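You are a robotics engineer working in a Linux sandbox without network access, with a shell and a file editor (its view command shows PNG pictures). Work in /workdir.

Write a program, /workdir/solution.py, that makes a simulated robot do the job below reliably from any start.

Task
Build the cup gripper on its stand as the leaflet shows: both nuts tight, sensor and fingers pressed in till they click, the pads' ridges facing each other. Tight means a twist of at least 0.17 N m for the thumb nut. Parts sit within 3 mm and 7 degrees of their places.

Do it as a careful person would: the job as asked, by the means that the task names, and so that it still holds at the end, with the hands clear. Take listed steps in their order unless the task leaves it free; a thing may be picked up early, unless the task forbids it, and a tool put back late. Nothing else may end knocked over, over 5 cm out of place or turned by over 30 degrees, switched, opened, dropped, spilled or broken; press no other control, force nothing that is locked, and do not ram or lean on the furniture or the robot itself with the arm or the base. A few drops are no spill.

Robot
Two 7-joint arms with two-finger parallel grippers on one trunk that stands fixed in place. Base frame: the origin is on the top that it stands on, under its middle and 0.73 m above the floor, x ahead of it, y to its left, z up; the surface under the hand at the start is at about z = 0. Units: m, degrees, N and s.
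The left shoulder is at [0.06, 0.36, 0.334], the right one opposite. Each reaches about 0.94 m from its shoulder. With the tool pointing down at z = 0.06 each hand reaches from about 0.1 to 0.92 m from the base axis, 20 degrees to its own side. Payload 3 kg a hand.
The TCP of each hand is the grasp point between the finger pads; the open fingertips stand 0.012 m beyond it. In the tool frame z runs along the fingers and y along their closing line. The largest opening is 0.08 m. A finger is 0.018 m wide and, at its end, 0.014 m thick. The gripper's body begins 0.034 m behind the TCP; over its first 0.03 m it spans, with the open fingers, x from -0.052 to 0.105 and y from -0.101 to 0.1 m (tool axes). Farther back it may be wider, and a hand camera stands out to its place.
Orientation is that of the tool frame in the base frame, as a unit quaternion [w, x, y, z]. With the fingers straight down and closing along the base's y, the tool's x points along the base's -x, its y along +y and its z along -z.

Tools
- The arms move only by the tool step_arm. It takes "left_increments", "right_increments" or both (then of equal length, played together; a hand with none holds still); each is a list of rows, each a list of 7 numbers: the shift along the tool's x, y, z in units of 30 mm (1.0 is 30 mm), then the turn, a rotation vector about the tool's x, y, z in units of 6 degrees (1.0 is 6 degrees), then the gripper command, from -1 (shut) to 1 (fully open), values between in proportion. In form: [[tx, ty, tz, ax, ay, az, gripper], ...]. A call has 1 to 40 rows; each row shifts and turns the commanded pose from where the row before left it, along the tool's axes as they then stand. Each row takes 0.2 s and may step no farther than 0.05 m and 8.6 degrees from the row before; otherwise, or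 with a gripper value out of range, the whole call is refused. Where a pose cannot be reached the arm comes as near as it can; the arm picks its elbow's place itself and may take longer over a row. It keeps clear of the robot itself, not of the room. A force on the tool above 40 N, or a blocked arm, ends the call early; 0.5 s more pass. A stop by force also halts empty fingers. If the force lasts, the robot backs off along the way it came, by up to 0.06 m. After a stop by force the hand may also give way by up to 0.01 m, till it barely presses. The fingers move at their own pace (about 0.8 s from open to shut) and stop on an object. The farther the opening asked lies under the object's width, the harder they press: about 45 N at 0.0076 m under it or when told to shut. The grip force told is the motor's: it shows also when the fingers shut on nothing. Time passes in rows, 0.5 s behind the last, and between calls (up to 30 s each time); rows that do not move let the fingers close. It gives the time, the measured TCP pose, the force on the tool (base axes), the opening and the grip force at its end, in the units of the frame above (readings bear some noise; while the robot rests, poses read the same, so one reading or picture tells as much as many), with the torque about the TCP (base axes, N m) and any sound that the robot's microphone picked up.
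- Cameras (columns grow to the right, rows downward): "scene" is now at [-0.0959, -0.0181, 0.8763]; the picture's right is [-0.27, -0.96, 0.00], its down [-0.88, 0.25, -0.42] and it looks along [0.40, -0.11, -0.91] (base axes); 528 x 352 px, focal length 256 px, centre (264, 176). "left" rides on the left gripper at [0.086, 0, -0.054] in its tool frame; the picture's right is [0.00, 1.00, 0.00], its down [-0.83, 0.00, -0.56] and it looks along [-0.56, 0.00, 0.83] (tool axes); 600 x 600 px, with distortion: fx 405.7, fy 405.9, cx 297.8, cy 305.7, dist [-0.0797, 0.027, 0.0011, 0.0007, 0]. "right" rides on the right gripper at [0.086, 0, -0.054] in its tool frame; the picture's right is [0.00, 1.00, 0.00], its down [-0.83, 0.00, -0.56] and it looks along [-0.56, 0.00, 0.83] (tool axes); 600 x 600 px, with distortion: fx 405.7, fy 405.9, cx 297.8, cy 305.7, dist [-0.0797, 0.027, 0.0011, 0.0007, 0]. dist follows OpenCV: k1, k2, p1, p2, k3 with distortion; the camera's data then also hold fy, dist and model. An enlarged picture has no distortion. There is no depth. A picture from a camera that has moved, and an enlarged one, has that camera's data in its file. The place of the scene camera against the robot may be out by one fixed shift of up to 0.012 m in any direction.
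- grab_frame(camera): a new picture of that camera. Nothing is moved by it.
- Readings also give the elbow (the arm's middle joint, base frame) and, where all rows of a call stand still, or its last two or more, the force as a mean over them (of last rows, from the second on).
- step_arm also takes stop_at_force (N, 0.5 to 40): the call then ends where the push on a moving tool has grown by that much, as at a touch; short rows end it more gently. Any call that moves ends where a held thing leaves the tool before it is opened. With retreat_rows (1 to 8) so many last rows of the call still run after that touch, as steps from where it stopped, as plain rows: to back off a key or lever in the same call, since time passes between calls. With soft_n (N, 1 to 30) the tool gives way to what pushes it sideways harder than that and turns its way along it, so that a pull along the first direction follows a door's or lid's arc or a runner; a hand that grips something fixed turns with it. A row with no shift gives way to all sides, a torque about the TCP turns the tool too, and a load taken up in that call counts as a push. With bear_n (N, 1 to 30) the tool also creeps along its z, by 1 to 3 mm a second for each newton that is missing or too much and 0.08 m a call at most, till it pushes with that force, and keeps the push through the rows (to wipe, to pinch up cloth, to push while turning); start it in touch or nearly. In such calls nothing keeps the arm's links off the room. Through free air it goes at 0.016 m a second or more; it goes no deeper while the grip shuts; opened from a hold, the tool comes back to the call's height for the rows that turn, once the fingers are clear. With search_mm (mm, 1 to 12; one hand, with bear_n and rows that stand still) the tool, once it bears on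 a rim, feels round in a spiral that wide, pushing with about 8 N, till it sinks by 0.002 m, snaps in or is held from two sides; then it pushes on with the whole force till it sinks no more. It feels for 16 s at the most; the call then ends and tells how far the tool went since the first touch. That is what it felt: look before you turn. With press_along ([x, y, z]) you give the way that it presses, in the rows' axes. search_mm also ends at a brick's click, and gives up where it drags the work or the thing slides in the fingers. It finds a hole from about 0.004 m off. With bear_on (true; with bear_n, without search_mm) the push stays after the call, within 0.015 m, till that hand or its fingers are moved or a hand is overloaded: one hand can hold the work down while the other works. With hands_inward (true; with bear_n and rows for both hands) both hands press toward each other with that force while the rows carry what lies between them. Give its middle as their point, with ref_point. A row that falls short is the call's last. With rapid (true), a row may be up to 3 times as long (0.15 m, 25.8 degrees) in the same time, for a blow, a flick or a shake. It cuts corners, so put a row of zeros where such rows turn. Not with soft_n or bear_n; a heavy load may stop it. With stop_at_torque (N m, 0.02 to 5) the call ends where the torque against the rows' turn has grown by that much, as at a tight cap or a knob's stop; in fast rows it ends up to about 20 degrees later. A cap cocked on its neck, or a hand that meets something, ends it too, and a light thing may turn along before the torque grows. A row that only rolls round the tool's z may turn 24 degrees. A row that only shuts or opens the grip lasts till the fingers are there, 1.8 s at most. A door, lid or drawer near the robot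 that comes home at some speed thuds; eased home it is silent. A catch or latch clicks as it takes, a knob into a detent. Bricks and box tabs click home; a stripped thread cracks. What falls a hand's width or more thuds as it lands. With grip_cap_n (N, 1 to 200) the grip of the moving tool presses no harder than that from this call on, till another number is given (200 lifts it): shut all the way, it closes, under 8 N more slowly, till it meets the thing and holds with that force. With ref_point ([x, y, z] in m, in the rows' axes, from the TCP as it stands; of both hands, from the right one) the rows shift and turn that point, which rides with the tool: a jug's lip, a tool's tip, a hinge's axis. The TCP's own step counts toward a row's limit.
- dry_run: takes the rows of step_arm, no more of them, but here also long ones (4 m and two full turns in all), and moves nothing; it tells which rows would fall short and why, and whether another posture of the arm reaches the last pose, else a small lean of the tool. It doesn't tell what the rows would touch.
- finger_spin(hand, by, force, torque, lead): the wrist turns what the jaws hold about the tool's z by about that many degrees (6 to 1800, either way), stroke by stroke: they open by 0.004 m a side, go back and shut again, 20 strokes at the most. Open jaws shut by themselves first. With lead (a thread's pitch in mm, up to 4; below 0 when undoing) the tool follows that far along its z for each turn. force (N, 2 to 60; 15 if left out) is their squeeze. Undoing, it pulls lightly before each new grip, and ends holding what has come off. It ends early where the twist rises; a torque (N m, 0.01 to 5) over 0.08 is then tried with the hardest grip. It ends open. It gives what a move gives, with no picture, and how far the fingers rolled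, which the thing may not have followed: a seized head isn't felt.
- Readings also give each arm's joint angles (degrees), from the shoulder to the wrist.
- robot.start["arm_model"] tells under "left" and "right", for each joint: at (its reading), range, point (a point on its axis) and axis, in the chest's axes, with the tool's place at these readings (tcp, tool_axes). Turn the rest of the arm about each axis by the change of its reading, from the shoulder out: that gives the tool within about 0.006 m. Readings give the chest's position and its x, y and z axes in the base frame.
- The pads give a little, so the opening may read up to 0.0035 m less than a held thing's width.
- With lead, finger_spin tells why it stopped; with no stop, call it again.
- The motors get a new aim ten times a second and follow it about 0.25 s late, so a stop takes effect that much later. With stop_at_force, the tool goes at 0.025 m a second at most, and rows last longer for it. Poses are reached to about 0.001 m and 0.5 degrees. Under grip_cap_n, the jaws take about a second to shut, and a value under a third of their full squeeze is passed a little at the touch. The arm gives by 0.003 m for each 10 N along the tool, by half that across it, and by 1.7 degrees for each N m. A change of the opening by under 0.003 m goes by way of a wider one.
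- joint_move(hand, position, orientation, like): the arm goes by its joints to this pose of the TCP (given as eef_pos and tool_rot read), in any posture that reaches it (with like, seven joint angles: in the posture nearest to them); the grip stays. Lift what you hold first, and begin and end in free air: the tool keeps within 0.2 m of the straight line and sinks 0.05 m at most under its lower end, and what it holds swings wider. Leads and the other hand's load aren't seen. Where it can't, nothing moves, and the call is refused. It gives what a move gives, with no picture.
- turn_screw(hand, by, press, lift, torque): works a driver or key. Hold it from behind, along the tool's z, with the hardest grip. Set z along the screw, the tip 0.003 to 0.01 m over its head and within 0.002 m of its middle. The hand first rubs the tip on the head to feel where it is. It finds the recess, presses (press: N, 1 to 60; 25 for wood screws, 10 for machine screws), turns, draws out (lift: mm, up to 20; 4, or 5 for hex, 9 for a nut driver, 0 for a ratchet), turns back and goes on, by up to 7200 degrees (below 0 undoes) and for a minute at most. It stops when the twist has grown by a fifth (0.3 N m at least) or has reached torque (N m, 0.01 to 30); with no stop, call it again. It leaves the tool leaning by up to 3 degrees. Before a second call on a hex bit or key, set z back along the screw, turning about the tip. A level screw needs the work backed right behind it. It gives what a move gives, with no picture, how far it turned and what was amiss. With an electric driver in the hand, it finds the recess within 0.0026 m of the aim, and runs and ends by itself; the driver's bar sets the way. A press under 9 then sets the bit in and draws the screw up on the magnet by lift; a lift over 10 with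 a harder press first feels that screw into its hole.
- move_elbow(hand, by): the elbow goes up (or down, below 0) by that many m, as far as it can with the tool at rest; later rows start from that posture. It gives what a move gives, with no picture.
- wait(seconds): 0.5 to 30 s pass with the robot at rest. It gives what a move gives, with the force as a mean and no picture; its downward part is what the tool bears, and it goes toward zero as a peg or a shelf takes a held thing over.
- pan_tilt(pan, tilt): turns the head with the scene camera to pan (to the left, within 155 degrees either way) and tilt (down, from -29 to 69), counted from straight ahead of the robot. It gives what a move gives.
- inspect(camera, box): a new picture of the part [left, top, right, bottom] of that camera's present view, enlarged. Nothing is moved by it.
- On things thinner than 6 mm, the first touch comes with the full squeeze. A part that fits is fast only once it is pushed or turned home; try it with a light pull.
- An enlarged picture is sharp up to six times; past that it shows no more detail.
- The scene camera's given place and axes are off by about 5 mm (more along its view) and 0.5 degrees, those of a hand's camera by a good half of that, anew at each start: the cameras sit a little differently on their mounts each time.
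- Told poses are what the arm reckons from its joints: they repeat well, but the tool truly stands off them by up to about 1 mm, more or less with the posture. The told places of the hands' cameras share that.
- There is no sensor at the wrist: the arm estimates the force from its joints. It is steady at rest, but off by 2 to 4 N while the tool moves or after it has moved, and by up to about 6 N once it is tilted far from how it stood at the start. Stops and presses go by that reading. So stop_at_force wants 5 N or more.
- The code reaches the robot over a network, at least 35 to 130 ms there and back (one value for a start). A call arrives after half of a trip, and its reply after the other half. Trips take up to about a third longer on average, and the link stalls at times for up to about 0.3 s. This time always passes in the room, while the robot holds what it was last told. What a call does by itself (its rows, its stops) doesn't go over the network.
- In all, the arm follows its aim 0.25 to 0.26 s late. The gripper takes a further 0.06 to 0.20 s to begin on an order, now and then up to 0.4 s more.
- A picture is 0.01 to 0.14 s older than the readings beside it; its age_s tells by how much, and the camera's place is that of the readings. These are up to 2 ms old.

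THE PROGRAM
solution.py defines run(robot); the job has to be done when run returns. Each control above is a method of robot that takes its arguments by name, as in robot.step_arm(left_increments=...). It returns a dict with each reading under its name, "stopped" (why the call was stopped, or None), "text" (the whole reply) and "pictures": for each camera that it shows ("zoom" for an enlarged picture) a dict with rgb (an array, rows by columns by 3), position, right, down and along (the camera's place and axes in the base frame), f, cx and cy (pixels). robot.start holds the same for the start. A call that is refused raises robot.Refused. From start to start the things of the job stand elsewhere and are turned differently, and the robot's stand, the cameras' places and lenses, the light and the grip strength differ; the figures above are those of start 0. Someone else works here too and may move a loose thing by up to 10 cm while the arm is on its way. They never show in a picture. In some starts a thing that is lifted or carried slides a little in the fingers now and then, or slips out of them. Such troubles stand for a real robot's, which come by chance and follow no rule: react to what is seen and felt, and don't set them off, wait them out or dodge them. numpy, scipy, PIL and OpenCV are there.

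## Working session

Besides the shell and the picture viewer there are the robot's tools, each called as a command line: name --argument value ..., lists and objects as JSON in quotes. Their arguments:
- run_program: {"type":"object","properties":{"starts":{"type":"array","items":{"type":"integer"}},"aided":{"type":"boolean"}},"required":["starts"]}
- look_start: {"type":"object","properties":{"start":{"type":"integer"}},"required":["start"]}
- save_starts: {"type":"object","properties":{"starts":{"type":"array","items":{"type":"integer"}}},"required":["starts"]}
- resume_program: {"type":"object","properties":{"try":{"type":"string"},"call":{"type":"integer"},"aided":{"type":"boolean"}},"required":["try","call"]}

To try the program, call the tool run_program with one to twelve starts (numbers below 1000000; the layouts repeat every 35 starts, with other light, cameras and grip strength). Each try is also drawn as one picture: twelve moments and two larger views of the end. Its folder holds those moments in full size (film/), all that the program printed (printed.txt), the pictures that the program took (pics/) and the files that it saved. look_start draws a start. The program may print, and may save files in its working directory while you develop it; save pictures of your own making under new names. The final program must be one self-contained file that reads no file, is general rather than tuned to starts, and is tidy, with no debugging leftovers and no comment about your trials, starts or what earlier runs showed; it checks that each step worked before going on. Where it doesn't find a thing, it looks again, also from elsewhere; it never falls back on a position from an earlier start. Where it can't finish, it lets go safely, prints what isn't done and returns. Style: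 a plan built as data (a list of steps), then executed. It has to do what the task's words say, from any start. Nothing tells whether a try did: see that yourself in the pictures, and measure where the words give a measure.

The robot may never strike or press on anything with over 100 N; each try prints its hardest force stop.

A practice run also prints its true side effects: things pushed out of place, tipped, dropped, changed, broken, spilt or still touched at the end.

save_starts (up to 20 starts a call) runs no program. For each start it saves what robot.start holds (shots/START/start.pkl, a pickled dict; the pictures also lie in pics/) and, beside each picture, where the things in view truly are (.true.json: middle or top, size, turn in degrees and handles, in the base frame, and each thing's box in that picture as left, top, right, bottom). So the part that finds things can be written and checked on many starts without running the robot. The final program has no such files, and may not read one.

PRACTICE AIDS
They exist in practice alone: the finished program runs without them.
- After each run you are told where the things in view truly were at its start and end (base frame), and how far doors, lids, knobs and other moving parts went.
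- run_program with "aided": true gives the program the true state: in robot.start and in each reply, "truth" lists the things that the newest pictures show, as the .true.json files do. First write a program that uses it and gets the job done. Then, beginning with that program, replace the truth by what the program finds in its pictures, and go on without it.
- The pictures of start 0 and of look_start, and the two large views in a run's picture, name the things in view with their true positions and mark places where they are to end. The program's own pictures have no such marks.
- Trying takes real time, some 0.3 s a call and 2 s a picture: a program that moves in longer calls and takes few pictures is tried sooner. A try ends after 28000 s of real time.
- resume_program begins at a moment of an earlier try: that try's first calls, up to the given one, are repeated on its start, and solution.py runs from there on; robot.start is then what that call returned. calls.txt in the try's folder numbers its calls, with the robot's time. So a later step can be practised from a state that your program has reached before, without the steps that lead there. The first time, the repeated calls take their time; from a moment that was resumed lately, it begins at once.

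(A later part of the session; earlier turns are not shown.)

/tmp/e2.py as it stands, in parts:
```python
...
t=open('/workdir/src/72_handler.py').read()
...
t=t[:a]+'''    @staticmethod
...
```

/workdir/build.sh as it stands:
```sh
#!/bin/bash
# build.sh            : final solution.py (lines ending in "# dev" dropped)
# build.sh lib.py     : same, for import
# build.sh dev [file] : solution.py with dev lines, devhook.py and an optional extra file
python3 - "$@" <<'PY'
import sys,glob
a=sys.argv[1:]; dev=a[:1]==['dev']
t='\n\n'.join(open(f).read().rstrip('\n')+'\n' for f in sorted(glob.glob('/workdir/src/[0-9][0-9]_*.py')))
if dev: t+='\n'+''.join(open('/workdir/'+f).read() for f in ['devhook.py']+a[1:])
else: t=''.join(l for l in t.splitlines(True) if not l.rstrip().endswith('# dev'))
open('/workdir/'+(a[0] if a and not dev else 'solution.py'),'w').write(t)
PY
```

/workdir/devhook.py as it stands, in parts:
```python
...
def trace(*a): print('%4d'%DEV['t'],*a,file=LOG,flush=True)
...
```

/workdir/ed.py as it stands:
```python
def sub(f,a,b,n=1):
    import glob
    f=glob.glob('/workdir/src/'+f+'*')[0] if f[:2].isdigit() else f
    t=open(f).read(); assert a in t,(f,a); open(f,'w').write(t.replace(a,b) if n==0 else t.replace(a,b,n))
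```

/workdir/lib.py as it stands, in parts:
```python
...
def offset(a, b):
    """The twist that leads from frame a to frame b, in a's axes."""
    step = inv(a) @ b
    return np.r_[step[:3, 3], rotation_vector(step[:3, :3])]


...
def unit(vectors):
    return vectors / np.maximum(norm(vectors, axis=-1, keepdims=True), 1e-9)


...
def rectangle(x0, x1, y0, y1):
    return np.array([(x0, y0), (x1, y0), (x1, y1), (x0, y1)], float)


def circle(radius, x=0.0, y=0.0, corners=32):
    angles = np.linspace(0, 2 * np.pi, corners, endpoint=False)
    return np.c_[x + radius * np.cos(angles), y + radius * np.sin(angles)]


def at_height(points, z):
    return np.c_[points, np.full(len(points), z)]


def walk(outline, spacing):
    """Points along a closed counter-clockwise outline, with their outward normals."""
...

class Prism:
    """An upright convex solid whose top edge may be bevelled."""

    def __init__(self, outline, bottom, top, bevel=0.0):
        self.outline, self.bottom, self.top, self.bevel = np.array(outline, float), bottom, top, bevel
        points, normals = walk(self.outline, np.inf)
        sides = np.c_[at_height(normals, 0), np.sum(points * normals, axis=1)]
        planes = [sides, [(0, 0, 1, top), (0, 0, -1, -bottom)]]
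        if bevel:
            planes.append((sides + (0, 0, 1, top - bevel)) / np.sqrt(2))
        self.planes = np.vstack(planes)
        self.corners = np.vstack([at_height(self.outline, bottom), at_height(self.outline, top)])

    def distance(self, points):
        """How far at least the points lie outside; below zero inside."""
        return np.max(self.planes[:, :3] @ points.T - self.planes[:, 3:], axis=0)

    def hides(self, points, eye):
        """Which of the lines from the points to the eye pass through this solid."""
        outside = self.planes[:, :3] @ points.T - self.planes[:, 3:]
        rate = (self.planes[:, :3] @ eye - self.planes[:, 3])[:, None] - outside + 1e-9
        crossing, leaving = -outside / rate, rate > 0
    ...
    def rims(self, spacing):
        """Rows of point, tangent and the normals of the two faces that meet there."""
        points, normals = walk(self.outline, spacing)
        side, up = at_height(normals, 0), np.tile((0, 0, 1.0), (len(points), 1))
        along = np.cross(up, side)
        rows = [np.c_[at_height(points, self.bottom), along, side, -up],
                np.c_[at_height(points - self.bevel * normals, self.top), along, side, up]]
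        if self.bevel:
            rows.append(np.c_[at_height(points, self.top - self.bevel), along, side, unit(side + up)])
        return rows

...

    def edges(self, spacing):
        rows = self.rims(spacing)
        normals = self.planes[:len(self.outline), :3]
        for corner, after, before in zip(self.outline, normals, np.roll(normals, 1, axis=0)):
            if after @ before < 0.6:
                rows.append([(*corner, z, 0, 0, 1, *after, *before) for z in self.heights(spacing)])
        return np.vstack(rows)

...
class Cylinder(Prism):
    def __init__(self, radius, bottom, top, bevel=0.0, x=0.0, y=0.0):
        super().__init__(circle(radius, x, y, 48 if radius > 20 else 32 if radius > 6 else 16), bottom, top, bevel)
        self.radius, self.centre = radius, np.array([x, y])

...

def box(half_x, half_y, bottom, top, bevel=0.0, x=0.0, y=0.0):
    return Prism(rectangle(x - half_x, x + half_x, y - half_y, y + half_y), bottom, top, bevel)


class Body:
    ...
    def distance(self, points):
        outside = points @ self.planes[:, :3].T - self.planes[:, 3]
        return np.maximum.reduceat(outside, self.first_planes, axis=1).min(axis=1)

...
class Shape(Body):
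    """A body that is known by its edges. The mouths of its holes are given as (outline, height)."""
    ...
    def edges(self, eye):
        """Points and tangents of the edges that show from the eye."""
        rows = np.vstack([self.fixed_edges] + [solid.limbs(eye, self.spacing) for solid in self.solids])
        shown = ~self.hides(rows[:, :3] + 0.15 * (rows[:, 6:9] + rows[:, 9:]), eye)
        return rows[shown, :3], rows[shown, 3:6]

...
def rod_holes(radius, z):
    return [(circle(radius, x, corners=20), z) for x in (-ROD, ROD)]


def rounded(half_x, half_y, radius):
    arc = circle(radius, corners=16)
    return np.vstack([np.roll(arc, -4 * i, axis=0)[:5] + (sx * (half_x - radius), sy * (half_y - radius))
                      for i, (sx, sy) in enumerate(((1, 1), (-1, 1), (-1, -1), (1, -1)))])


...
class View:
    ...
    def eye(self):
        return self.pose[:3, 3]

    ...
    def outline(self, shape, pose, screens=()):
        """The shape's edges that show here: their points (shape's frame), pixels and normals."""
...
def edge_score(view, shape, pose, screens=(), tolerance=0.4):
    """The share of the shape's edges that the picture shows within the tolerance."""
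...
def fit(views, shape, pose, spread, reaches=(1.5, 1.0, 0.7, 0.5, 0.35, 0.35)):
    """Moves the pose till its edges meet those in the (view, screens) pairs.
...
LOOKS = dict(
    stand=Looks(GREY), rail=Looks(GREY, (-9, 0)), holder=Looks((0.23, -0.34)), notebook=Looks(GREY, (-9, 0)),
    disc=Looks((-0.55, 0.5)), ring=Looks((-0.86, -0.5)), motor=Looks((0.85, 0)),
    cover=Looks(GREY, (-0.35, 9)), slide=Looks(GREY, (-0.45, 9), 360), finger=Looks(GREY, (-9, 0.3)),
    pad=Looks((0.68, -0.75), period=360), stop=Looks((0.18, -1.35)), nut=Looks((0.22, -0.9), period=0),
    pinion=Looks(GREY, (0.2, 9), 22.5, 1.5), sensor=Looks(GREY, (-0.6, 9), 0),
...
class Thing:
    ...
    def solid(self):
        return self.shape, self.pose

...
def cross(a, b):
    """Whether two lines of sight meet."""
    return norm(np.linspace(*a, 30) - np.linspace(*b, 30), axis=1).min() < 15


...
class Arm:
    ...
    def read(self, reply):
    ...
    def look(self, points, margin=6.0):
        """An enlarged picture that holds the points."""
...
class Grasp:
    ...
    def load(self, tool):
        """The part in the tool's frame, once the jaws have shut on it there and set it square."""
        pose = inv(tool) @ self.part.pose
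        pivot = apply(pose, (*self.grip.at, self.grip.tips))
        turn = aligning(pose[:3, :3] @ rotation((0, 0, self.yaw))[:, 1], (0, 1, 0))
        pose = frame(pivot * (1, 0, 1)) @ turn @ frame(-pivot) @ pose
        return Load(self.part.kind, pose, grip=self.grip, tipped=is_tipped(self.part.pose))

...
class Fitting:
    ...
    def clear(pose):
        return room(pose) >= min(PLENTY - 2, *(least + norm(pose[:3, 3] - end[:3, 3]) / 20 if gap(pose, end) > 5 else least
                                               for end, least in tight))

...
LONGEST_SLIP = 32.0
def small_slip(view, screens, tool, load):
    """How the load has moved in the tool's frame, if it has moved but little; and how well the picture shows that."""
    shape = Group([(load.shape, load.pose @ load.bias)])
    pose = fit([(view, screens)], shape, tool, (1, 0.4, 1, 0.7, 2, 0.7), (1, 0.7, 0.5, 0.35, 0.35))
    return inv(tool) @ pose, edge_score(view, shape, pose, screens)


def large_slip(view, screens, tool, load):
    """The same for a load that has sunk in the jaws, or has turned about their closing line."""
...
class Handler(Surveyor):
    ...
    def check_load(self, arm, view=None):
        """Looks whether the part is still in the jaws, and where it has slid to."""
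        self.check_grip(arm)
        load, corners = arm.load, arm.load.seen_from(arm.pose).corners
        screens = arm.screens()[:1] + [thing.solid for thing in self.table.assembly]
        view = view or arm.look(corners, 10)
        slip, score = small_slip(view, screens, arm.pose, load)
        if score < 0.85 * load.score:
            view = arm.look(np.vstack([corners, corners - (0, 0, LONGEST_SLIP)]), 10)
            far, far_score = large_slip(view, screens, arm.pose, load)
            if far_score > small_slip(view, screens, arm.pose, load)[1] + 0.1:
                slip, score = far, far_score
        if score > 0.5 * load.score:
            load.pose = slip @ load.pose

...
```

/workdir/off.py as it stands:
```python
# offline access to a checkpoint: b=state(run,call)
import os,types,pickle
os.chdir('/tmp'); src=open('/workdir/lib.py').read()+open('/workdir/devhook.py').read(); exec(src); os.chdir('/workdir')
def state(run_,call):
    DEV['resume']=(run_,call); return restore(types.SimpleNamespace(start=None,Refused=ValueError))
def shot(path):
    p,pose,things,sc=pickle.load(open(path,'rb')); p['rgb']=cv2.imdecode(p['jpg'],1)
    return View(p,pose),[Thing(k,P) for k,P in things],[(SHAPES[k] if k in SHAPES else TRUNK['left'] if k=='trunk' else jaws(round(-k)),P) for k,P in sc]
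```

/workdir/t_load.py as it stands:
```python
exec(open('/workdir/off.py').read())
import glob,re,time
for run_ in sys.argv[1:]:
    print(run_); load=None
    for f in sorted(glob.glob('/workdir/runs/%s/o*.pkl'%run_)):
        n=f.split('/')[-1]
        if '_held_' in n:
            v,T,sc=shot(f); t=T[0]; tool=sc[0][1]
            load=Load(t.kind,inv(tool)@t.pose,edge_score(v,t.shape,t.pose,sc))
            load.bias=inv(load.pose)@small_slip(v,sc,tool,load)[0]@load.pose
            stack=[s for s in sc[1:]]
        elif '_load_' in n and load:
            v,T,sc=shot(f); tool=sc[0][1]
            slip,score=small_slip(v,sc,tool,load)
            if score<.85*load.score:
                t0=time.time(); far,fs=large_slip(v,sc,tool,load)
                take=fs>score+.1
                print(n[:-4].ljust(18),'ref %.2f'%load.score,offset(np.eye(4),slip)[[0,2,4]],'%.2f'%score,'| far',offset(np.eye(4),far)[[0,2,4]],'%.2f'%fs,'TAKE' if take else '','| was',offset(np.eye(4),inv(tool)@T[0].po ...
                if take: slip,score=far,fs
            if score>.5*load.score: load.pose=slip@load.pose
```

```bash
cd /workdir && cat > /tmp/e3.py <<'EOF'
exec(open('/workdir/ed.py').read())
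sub('72','''        view = view or arm.look(corners, 10)
        slip, score = small_slip(view, screens, arm.pose, load)
        trace("  load", offset(np.eye(4), slip), round(score, 2))  # dev
        if score < 0.85 * load.score:
            view = arm.look(np.vstack([corners, corners - (0, 0, LONGEST_SLIP)]), 10)
            far, far_score = large_slip(view, screens, arm.pose, load)
            trace("  load far", offset(np.eye(4), far), round(far_score, 2))  # dev
            if far_score > small_slip(view, screens, arm.pose, load)[1] + 0.1:
''','''        view = view or arm.look(np.vstack([corners, corners - (0, 0, LONGEST_SLIP)]))
        slip, score = small_slip(view, screens, arm.pose, load)
        trace("  load", offset(np.eye(4), slip), round(score, 2))  # dev
        if score < 0.95 * load.score:
            far, far_score = large_slip(view, screens, arm.pose, load)
            trace("  load far" if far_score > score + 0.1 else "  # far", offset(np.eye(4), far), round(far_score, 2))  # dev
            if far_score > score + 0.1:
''')
EOF
python3 /tmp/e3.py && ./build.sh lib.py && sed -i 's/score<.85\*load.score/score<.97*load.score/' t_load.py && export OMP_NUM_THREADS=1; (timeout 560 python3 t_load.py 029_start57 029_start68 029_start52 026_start9 > /tmp/l1.txt 2>&1 &  timeout 560 python3 t_load.py 029_start55 $(ls runs | grep 026_ | grep -v start9) > /tmp/l2.txt 2>&1; wait); cat /tmp/l1.txt /tmp/l2.txt | wc -l;  cat /tmp/l1.txt /tmp/l2.txt | grep -E "TAKE|start" | cut -c1-200
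```

```text
109
029_start57
o046_load_disc     ref 0.96 [ 0.09  0.13 -0.28] 0.34 | far [-0.01  3.78  0.13] 0.95 TAKE | was [-0.01  3.8   0.08] 0.8s
o141_load_stop     ref 0.84 [ 0.24 -0.1  -0.25] 0.79 | far [-2.73  1.74 -1.05] 0.89 TAKE | was [ 0.21 -0.13  0.33] 0.4s
o223_load_sensor   ref 0.91 [ 0.06 -0.06 -0.05] 0.78 | far [ -2.92   3.66 -17.78] 0.94 TAKE | was [ 0.03 -0.04 -0.06] 0.5s
o230_load_finger   ref 0.73 [ 0.14 -0.13  1.12] 0.46 | far [ 2.07 27.15  4.98] 0.82 TAKE | was [ -8.47  -5.17 -27.8 ] 0.5s
029_start68
o108_load_slide    ref 0.63 [ 0.02 -0.02 -0.26] 0.59 | far [-1.93  0.98 -2.49] 0.69 TAKE | was [ 0.03 -0.01 -0.26] 0.7s
o133_load_stop     ref 0.86 [ 0.06 -0.05  0.53] 0.79 | far [-1.34  1.23 -1.88] 0.93 TAKE | was [ 0.34 -0.2   0.43] 0.4s
029_start52
o039_load_stop     ref 0.84 [0.1  0.2  0.72] 0.66 | far [-4.51  5.04 -0.43] 0.92 TAKE | was [-3.68  4.59 -1.25] 0.4s
o151_load_stop     ref 0.84 [0.18 0.07 0.56] 0.71 | far [-2.9   3.94 -1.04] 0.90 TAKE | was [-2.83  3.86 -1.39] 0.4s
o161_load_stop     ref 0.81 [-0.23  0.17 -0.22] 0.78 | far [-4.41  2.89 -1.93] 0.90 TAKE | was [-0.2   0.16 -0.11] 0.4s
026_start9
029_start55
o055_load_disc     ref 0.98 [-0.21 -0.05 -0.31] 0.31 | far [-0.14  5.81  0.88] 0.97 TAKE | was [-0.11  5.77  0.97] 0.8s
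o065_load_ring     ref 0.97 [-0.18  0.35 -0.43] 0.28 | far [-0.53  6.35 -0.11] 0.95 TAKE | was [-0.13  6.    0.18] 0.9s
o136_load_stop     ref 0.88 [-0.04 -0.03  0.49] 0.81 | far [-1.88  1.15 -1.92] 0.93 TAKE | was [ 0.06 -0.06  0.45] 0.5s
026_start12
026_start17
026_start2
026_start22
026_start26
o039_load_disc     ref 0.97 [ 0.02  0.21 -0.41] 0.34 | far [-0.05  2.94  0.09] 0.96 TAKE | was [-0.05  2.88  0.22] 0.7s
o061_load_disc     ref 0.50 [-0.15 -0.26  0.03] 0.35 | far [ 5.62 -8.5   0.3 ] 0.65 TAKE | was [ 5.68 -8.64  0.03] 0.8s
o144_load_slide    ref 0.72 [ 0.06 -0.21  0.02] 0.31 | far [-2.71  4.54  0.8 ] 0.72 TAKE | was [-2.58  4.41  1.01] 0.7s
o185_load_stop     ref 0.89 [0.26 0.18 0.2 ] 0.69 | far [-2.56  3.52 -1.37] 0.85 TAKE | was [0.24 0.14 0.18] 0.4s
026_start33
026_start5
o116_load_stop     ref 0.85 [ 0.05 -0.06  0.5 ] 0.81 | far [-2.51  1.84 -1.78] 0.93 TAKE | was [-0.02 -0.05  0.6 ] 0.4s
o132_load_stop     ref 0.87 [-0.12  0.1   0.23] 0.83 | far [-3.72  2.56 -0.06] 0.94 TAKE | was [-0.07  0.08  0.27] 0.4s
o134_load_stop     ref 0.87 [ 0.08  0.04 -0.28] 0.79 | far [-5.31 -1.86 20.84] 0.97 TAKE | was [ 3.43 -2.34  0.38] 0.4s
o176_load_nut      ref 0.81 [0.07 0.2  0.17] 0.45 | far [-2.54 -1.86  4.73] 0.93 TAKE | was [-3.01 -1.54  5.52] 0.5s
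```

```bash
cd /workdir && python3 - <<'EOF'
exec(open('/workdir/off.py').read())
import glob
ims=[]
for f in ['029_start68/o133_load_stop','029_start57/o141_load_stop','029_start57/o223_load_sensor','029_start68/o108_load_slide']:
    v,T,sc=shot('runs/'+f+'.pkl'); t=T[0]
    im=(255*(v.rgb[:,:,::-1]/255.)**.7).astype('u1').copy()
    px=v.outline(t.shape,t.pose,sc)[1]
    lo,hi=np.maximum(px.min(0)-40,0),px.max(0)+40; s=750/(hi-lo).max()
    im=cv2.warpAffine(im,np.array([[s,0,-s*lo[0]],[0,s,-s*lo[1]]]),(750,750),flags=cv2.INTER_CUBIC)
    for p in (px-lo)*s: cv2.circle(im,tuple(int(c*16) for c in p),24,(255,0,255),-1,cv2.LINE_AA,4)
    ims.append(im)
cv2.imwrite('/tmp/m.png',np.vstack([np.hstack(ims[:2]),np.hstack(ims[2:])]))
EOF
```

```text
(no output)
```

View /tmp/m.png

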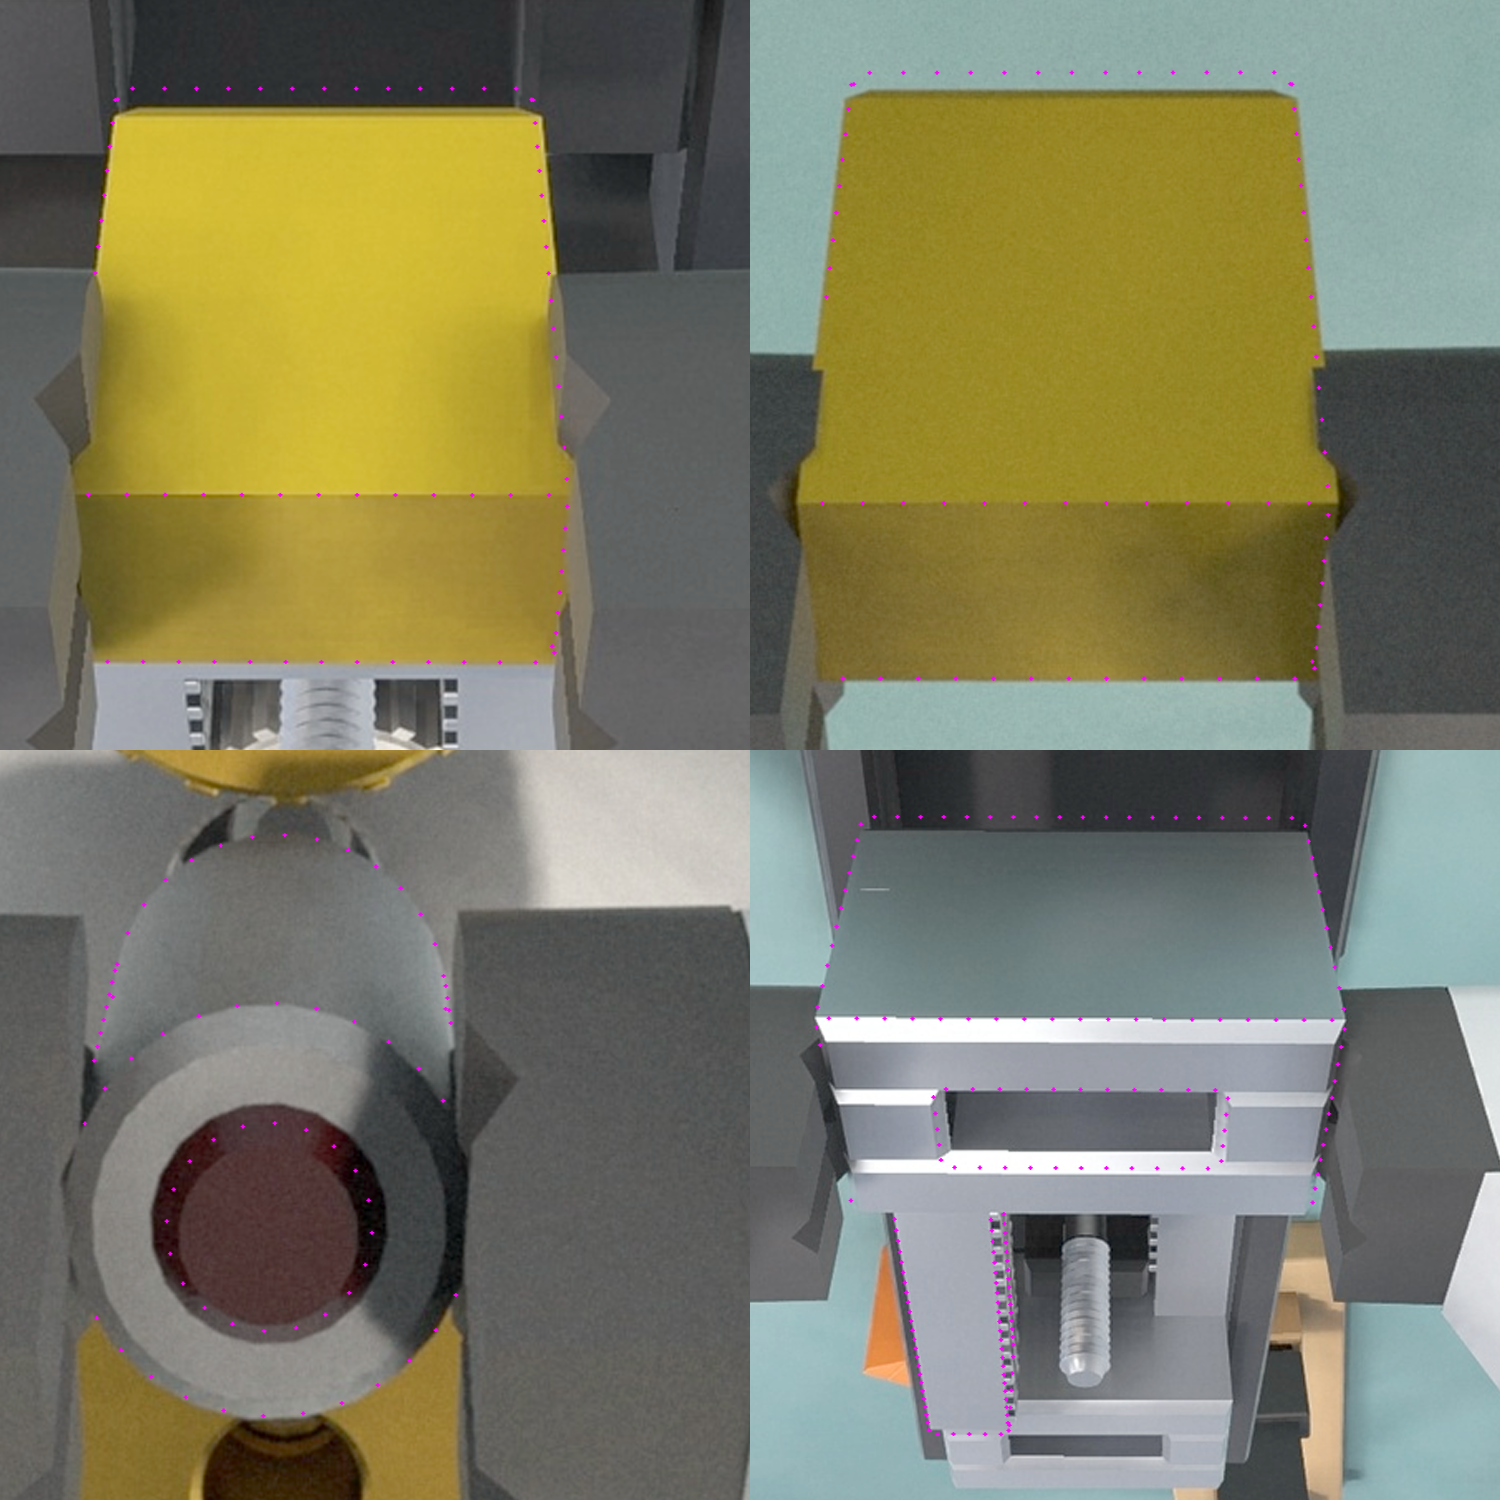

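```bash
cd /workdir && cat > /tmp/e4.py <<'EOF'
exec(open('/workdir/ed.py').read())
t=open('/workdir/src/10_geometry.py').read()
a=t.index('class Prism:'); b=t.index('    def distance(self, points):\n        """How far at least')
t=t[:a]+'''class Prism:
    """An upright convex solid. Its top edge may have a `bevel`, and its bottom edge a `chamfer`."""

    def __init__(self, outline, bottom, top, bevel=0.0, chamfer=0.0):
        self.outline, self.bottom, self.top = np.array(outline, float), bottom, top
        self.wall = bottom + chamfer, top - bevel
        points, normals = walk(self.outline, np.inf)
        sides = np.c_[at_height(normals, 0), np.sum(points * normals, axis=1)]
        slopes = [(sides + (0, 0, way, way * z)) / np.sqrt(2)
                  for way, z, size in zip((-1, 1), self.wall, (chamfer, bevel)) if size]
        self.planes = np.vstack([sides, [(0, 0, 1, top), (0, 0, -1, -bottom)], *slopes])
        self.corners = np.vstack([at_height(self.outline, bottom), at_height(self.outline, top)])

'''+t[b:]
a=t.index("        along = np.cross(up, side)\n"); b=t.index('    def edges(self, spacing):')
t=t[:a]+'''        return [np.c_[at_height(points, z), np.cross(up, side), side, unit(way * up + (z != end) * side)]
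                for way, z, end in zip((-1, 1), self.wall, (self.bottom, self.top))]

    def heights(self, spacing):
        low, high = self.wall
        count = max(1, round((high - low) / spacing))
        return low + (np.arange(count) + 0.5) / count * (high - low)

'''+t[b:]
t=t.replace('''    def __init__(self, radius, bottom, top, bevel=0.0, x=0.0, y=0.0):
        super().__init__(circle(radius, x, y, 48 if radius > 20 else 32 if radius > 6 else 16), bottom, top, bevel)
        self.radius, self.centre = radius, np.array([x, y])''','''    def __init__(self, radius, bottom, top, bevel=0.0, x=0.0, chamfer=0.0):
        super().__init__(circle(radius, x, 0, 48 if radius > 20 else 32 if radius > 6 else 16), bottom, top, bevel, chamfer)
        self.radius, self.centre = radius, np.array([x, 0])''')
t=t.replace('''def box(half_x, half_y, bottom, top, bevel=0.0, x=0.0, y=0.0):
    return Prism(rectangle(x - half_x, x + half_x, y - half_y, y + half_y), bottom, top, bevel)''','''def box(half_x, half_y, bottom, top, bevel=0.0, x=0.0, y=0.0, chamfer=0.0):
    return Prism(rectangle(x - half_x, x + half_x, y - half_y, y + half_y), bottom, top, bevel, chamfer)''')
open('/workdir/src/10_geometry.py','w').write(t)
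EOF
cp lib.py /tmp/lib_old.py; python3 /tmp/e4.py && ./build.sh lib.py && python3 - <<'EOF'
A={};B={}
exec(open('/tmp/lib_old.py').read(),A); exec(open('/workdir/lib.py').read(),B)
print({k:(len(A['SHAPES'][k].fixed_edges),len(B['SHAPES'][k].fixed_edges)) for k in A['SHAPES']})
EOF
cat > t_ref.py <<'EOF'
exec(open('/workdir/off.py').read())
import glob,re,time
M=dict(
slide=(dict(hx=12,hy=19,bev=.8,ch=0,sx=5,sy=11,end=80,iy=9.3,rh=10,rch=0),lambda hx,hy,bev,ch,sx,sy,end,iy,rh,rch:Shape([box(hx,hy,0,22,bev,chamfer=ch),Prism(rectangle(hx,end,-hy,-iy),0,rh,0,rch)],[(rectangle(-sx,sx,-sy,sy),22)])),
stop=(dict(hx=6,hy=10,bev=0,ch=0),lambda hx,hy,bev,ch:Shape([box(hx,hy,0,22,bev,chamfer=ch)],spacing=1.5)),
sensor=(dict(r0=4.5,ch=0,z1=8.5,r=7,top=31,bev=1,lr=3.5,lz=31.5),lambda r0,ch,z1,r,top,bev,lr,lz:Shape([Cylinder(r0,0,z1,chamfer=ch),Cylinder(r,z1,top,bev)],[(circle(lr,corners=20),lz)],1.5)),
finger=(dict(ch=0,ty=10,z1=16,cx=7,cy=14,z2=30,cb=.5,bx=4,by=11,bev=1.2),lambda ch,ty,z1,cx,cy,z2,cb,bx,by,bev:Shape([box(4,ty,0,z1,chamfer=ch),box(cx,cy,z1,z2,cb),box(bx,by,z2,72,bev)])),
pad=(dict(hx=8.5,hy=15.5,bev=0,ch=0,rx=15,ry=13,r0=3),lambda hx,hy,bev,ch,rx,ry,r0:Shape([box(hx,hy,0,34,bev,chamfer=ch),Prism([(hx,r0),(rx,ry),(rx,hy),(hx,hy)],0,34),Prism([(hx,-r0),(hx,-hy),(rx,-hy),(rx,-ry)],0,34)],[(rectangle(-4.7,4.7,-11.7,11.7),0)],1.5)),
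nut=(dict(r0=7,z1=5,r=11.1,bev=.4,ch=0,hr=3.7),lambda r0,z1,r,bev,ch,hr:Shape([Cylinder(r0,0,z1),Cylinder(r,z1,16,bev,chamfer=ch)],[(circle(hr,corners=20),z) for z in (0,16)],1.5)),
)
for kind in sys.argv[1:]:
    sets=[]
    for run_ in sorted(glob.glob('runs/02[69]_*')):
        F=sorted(glob.glob(run_+'/o*.pkl'))
        for i,f in enumerate(F):
            if '_held_'+kind in f and '_second_' in F[i-1] and '_first_' in F[i-2]:
                S=[shot(g) for g in F[i-2:i]]; P=S[1][1][0].pose
                if P[2,2]>.999:
                    sets.append(([(v,sc) for v,_,sc in S],P,(1.5,1.5,.25,0,0,1.5*bool(LOOKS[kind].period))))
    rng=np.random.default_rng(0); sets=[sets[i] for i in rng.permutation(len(sets))[:9]]
    th,build=M[kind]; th=dict(th)
    def ev(th):
        sh=build(**th); r=[]
        for views,P,sp in sets:
            Q=fit(views,sh,P,sp,(1,.7,.5,.35,.25)); r+=[edge_score(v,sh,Q,sc,.25) for v,sc in views]
        return np.mean(r)
    best=ev(th); print(kind,len(sets),'start %.3f'%best,flush=True)
    for steps in ((-1,-.5,.5,1),(-.5,-.25,.25,.5)):
        for k in th:
            c=[(ev({**th,k:th[k]+d}),th[k]+d) for d in steps if th[k]+d>=0]
            s,val=max(c)
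            if s>best+.003: best,th[k]=s,val
        print('  %.3f'%best,{k:round(v,2) for k,v in th.items()},flush=True)
    for views,_,_ in sets:
        for v,_ in views: v.cache.clear()
EOF
export OMP_NUM_THREADS=1; (timeout 560 python3 t_ref.py slide stop nut > /tmp/l1.txt 2>&1 &  timeout 560 python3 t_ref.py sensor finger pad > /tmp/l2.txt 2>&1; wait); cat /tmp/l1.txt /tmp/l2.txt
```

```text
{'stand': (656, 656), 'disc': (232, 232), 'ring': (264, 264), 'motor': (264, 264), 'rail': (908, 908), 'pinion': (392, 392), 'slide': (356, 356), 'stop': (144, 144), 'cover': (300, 300), 'nut': (168, 168), 'sensor': (116, 116), 'finger': (348, 340), 'pad': (334, 334), 'holder': (412, 412), 'leaflet': (344, 344), 'notebook': (252, 252)}
slide 9 start 0.511
  0.571 {'hx': 12, 'hy': 19, 'bev': 1.8, 'ch': 0.5, 'sx': 5.5, 'sy': 11, 'end': 80, 'iy': 9.3, 'rh': 9.5, 'rch': 0}
  0.646 {'hx': 11.75, 'hy': 19.25, 'bev': 1.8, 'ch': 0.5, 'sx': 5.25, 'sy': 11.25, 'end': 80.25, 'iy': 9.3, 'rh': 9.5, 'rch': 0.25}
stop 9 start 0.775
  0.843 {'hx': 6, 'hy': 10, 'bev': 0, 'ch': 1}
  0.927 {'hx': 6, 'hy': 10.25, 'bev': 0.5, 'ch': 1}
nut 9 start 0.723
  0.817 {'r0': 6, 'z1': 4, 'r': 11.6, 'bev': 0.4, 'ch': 1, 'hr': 3.7}
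  0.854 {'r0': 6, 'z1': 4.5, 'r': 11.6, 'bev': 0.4, 'ch': 1, 'hr': 3.7}
sensor 6 start 0.673
  0.782 {'r0': 4.5, 'ch': 0, 'z1': 7.5, 'r': 7, 'top': 31, 'bev': 1, 'lr': 4.0, 'lz': 31.0}
  0.792 {'r0': 4.25, 'ch': 0, 'z1': 7.5, 'r': 7, 'top': 31, 'bev': 1, 'lr': 4.0, 'lz': 31.0}
finger 9 start 0.755
  0.815 {'ch': 0, 'ty': 10, 'z1': 15, 'cx': 7, 'cy': 14, 'z2': 30, 'cb': 0.5, 'bx': 4, 'by': 11, 'bev': 1.2}
  0.820 {'ch': 0, 'ty': 10, 'z1': 15, 'cx': 6.75, 'cy': 14, 'z2': 30, 'cb': 0.5, 'bx': 4, 'by': 11, 'bev': 1.2}
pad 9 start 0.726
  0.803 {'hx': 8.5, 'hy': 15.5, 'bev': 0.5, 'ch': 1, 'rx': 15, 'ry': 12.5, 'r0': 3}
  0.803 {'hx': 8.5, 'hy': 15.5, 'bev': 0.5, 'ch': 1, 'rx': 15, 'ry': 12.5, 'r0': 3}
```

```bash
cd /workdir && python3 - <<'EOF'
t=open('t_ref.py').read()
t=t.replace("dict(hx=12,hy=19,bev=.8,ch=0,sx=5,sy=11,end=80,iy=9.3,rh=10,rch=0)","dict(hx=12,hy=19.2,bev=1.5,ch=.8,sx=5.25,sy=11.25,end=80,iy=9.3,rh=9.6,rch=.3)")
t=t.replace("dict(r0=7,z1=5,r=11.1,bev=.4,ch=0,hr=3.7)","dict(r0=6,z1=4.5,r=11.4,bev=.4,ch=1,hr=3.7)")
t=t.replace("dict(r0=4.5,ch=0,z1=8.5,r=7,top=31,bev=1,lr=3.5,lz=31.5)","dict(r0=4.3,ch=.7,z1=7.5,r=7,top=31,bev=1,lr=4,lz=31)")
t=t.replace("\n)\n","""
rail=(dict(hx=83,hy=26,iy=19.4,ix=79,bev=.8,ch=0,bz=18.6,by=8.25,bx=4.2,hr=3.5),lambda hx,hy,iy,ix,bev,ch,bz,by,bx,hr:Shape([box(hx-1,hy,0,8,chamfer=ch)] + [box(hx,(hy-iy)/2,8,19,bev,y=s*(hy+iy)/2) for s in (-1,1)]+[box((hx-ix)/2,iy,8,19,bev,s*(hx+ix)/2) for s in (-1,1)]+[box(bx,by,8,bz,x=x) for x in (-28.9,28.9)]+[box(6.3,4.4,8,19,bev,x,y) for x in (-72.7,72.7) for y in (-15,15)],rod_holes(hr,8)+[(circle(hr,corners=20),8)],3)),
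cover=(dict(hx=32,hy=26,r=3,bev=.3,ch=0,hr=3.7,cr=5),lambda hx,hy,r,bev,ch,hr,cr:Shape([Prism(rounded(hx,hy,r),0,10,bev,ch)],rod_holes(hr,10)+[(circle(cr,corners=20),10)])),
motor=(dict(r=29,z0=.3,z1=29.8,sr=3,bev=1,hr=3.5),lambda r,z0,z1,sr,bev,hr:Shape([Cylinder(r,z0,z1),Cylinder(sr,z1,48,bev)],rod_holes(hr,z1))),
)
""",1)
open('t_ref.py','w').write(t)
EOF
export OMP_NUM_THREADS=1; (timeout 560 python3 t_ref.py slide nut cover motor > /tmp/l1.txt 2>&1 &  timeout 560 python3 t_ref.py sensor rail > /tmp/l2.txt 2>&1; wait); cat /tmp/l1.txt /tmp/l2.txt
```

```text
slide 9 start 0.645
  0.645 {'hx': 12, 'hy': 19.2, 'bev': 1.5, 'ch': 0.8, 'sx': 5.25, 'sy': 11.25, 'end': 80, 'iy': 9.3, 'rh': 9.6, 'rch': 0.3}
  0.650 {'hx': 12, 'hy': 19.2, 'bev': 1.5, 'ch': 0.8, 'sx': 5.25, 'sy': 11.25, 'end': 80.25, 'iy': 9.3, 'rh': 9.6, 'rch': 0.3}
nut 9 start 0.813
  0.813 {'r0': 6, 'z1': 4.5, 'r': 11.4, 'bev': 0.4, 'ch': 1, 'hr': 3.7}
  0.820 {'r0': 6, 'z1': 4.25, 'r': 11.4, 'bev': 0.4, 'ch': 1, 'hr': 3.7}
cover 8 start 0.856
  0.856 {'hx': 32, 'hy': 26, 'r': 3, 'bev': 0.3, 'ch': 0, 'hr': 3.7, 'cr': 5}
  0.894 {'hx': 32, 'hy': 26, 'r': 3, 'bev': 0.05, 'ch': 0, 'hr': 3.7, 'cr': 5}
motor 6 start 0.866
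  0.866 {'r': 29, 'z0': 0.3, 'z1': 29.8, 'sr': 3, 'bev': 1, 'hr': 3.5}
  0.866 {'r': 29, 'z0': 0.3, 'z1': 29.8, 'sr': 3, 'bev': 1, 'hr': 3.5}
sensor 6 start 0.788
  0.792 {'r0': 4.3, 'ch': 0.2, 'z1': 7.5, 'r': 7, 'top': 31, 'bev': 1, 'lr': 4, 'lz': 31}
  0.792 {'r0': 4.3, 'ch': 0.2, 'z1': 7.5, 'r': 7, 'top': 31, 'bev': 1, 'lr': 4, 'lz': 31}
rail 7 start 0.474
  0.562 {'hx': 83, 'hy': 26, 'iy': 19.9, 'ix': 79, 'bev': 1.3, 'ch': 0, 'bz': 18.1, 'by': 8.25, 'bx': 4.2, 'hr': 3.5}
  0.565 {'hx': 83, 'hy': 26, 'iy': 19.9, 'ix': 79, 'bev': 1.3, 'ch': 0, 'bz': 18.1, 'by': 8.0, 'bx': 4.2, 'hr': 3.5}
```

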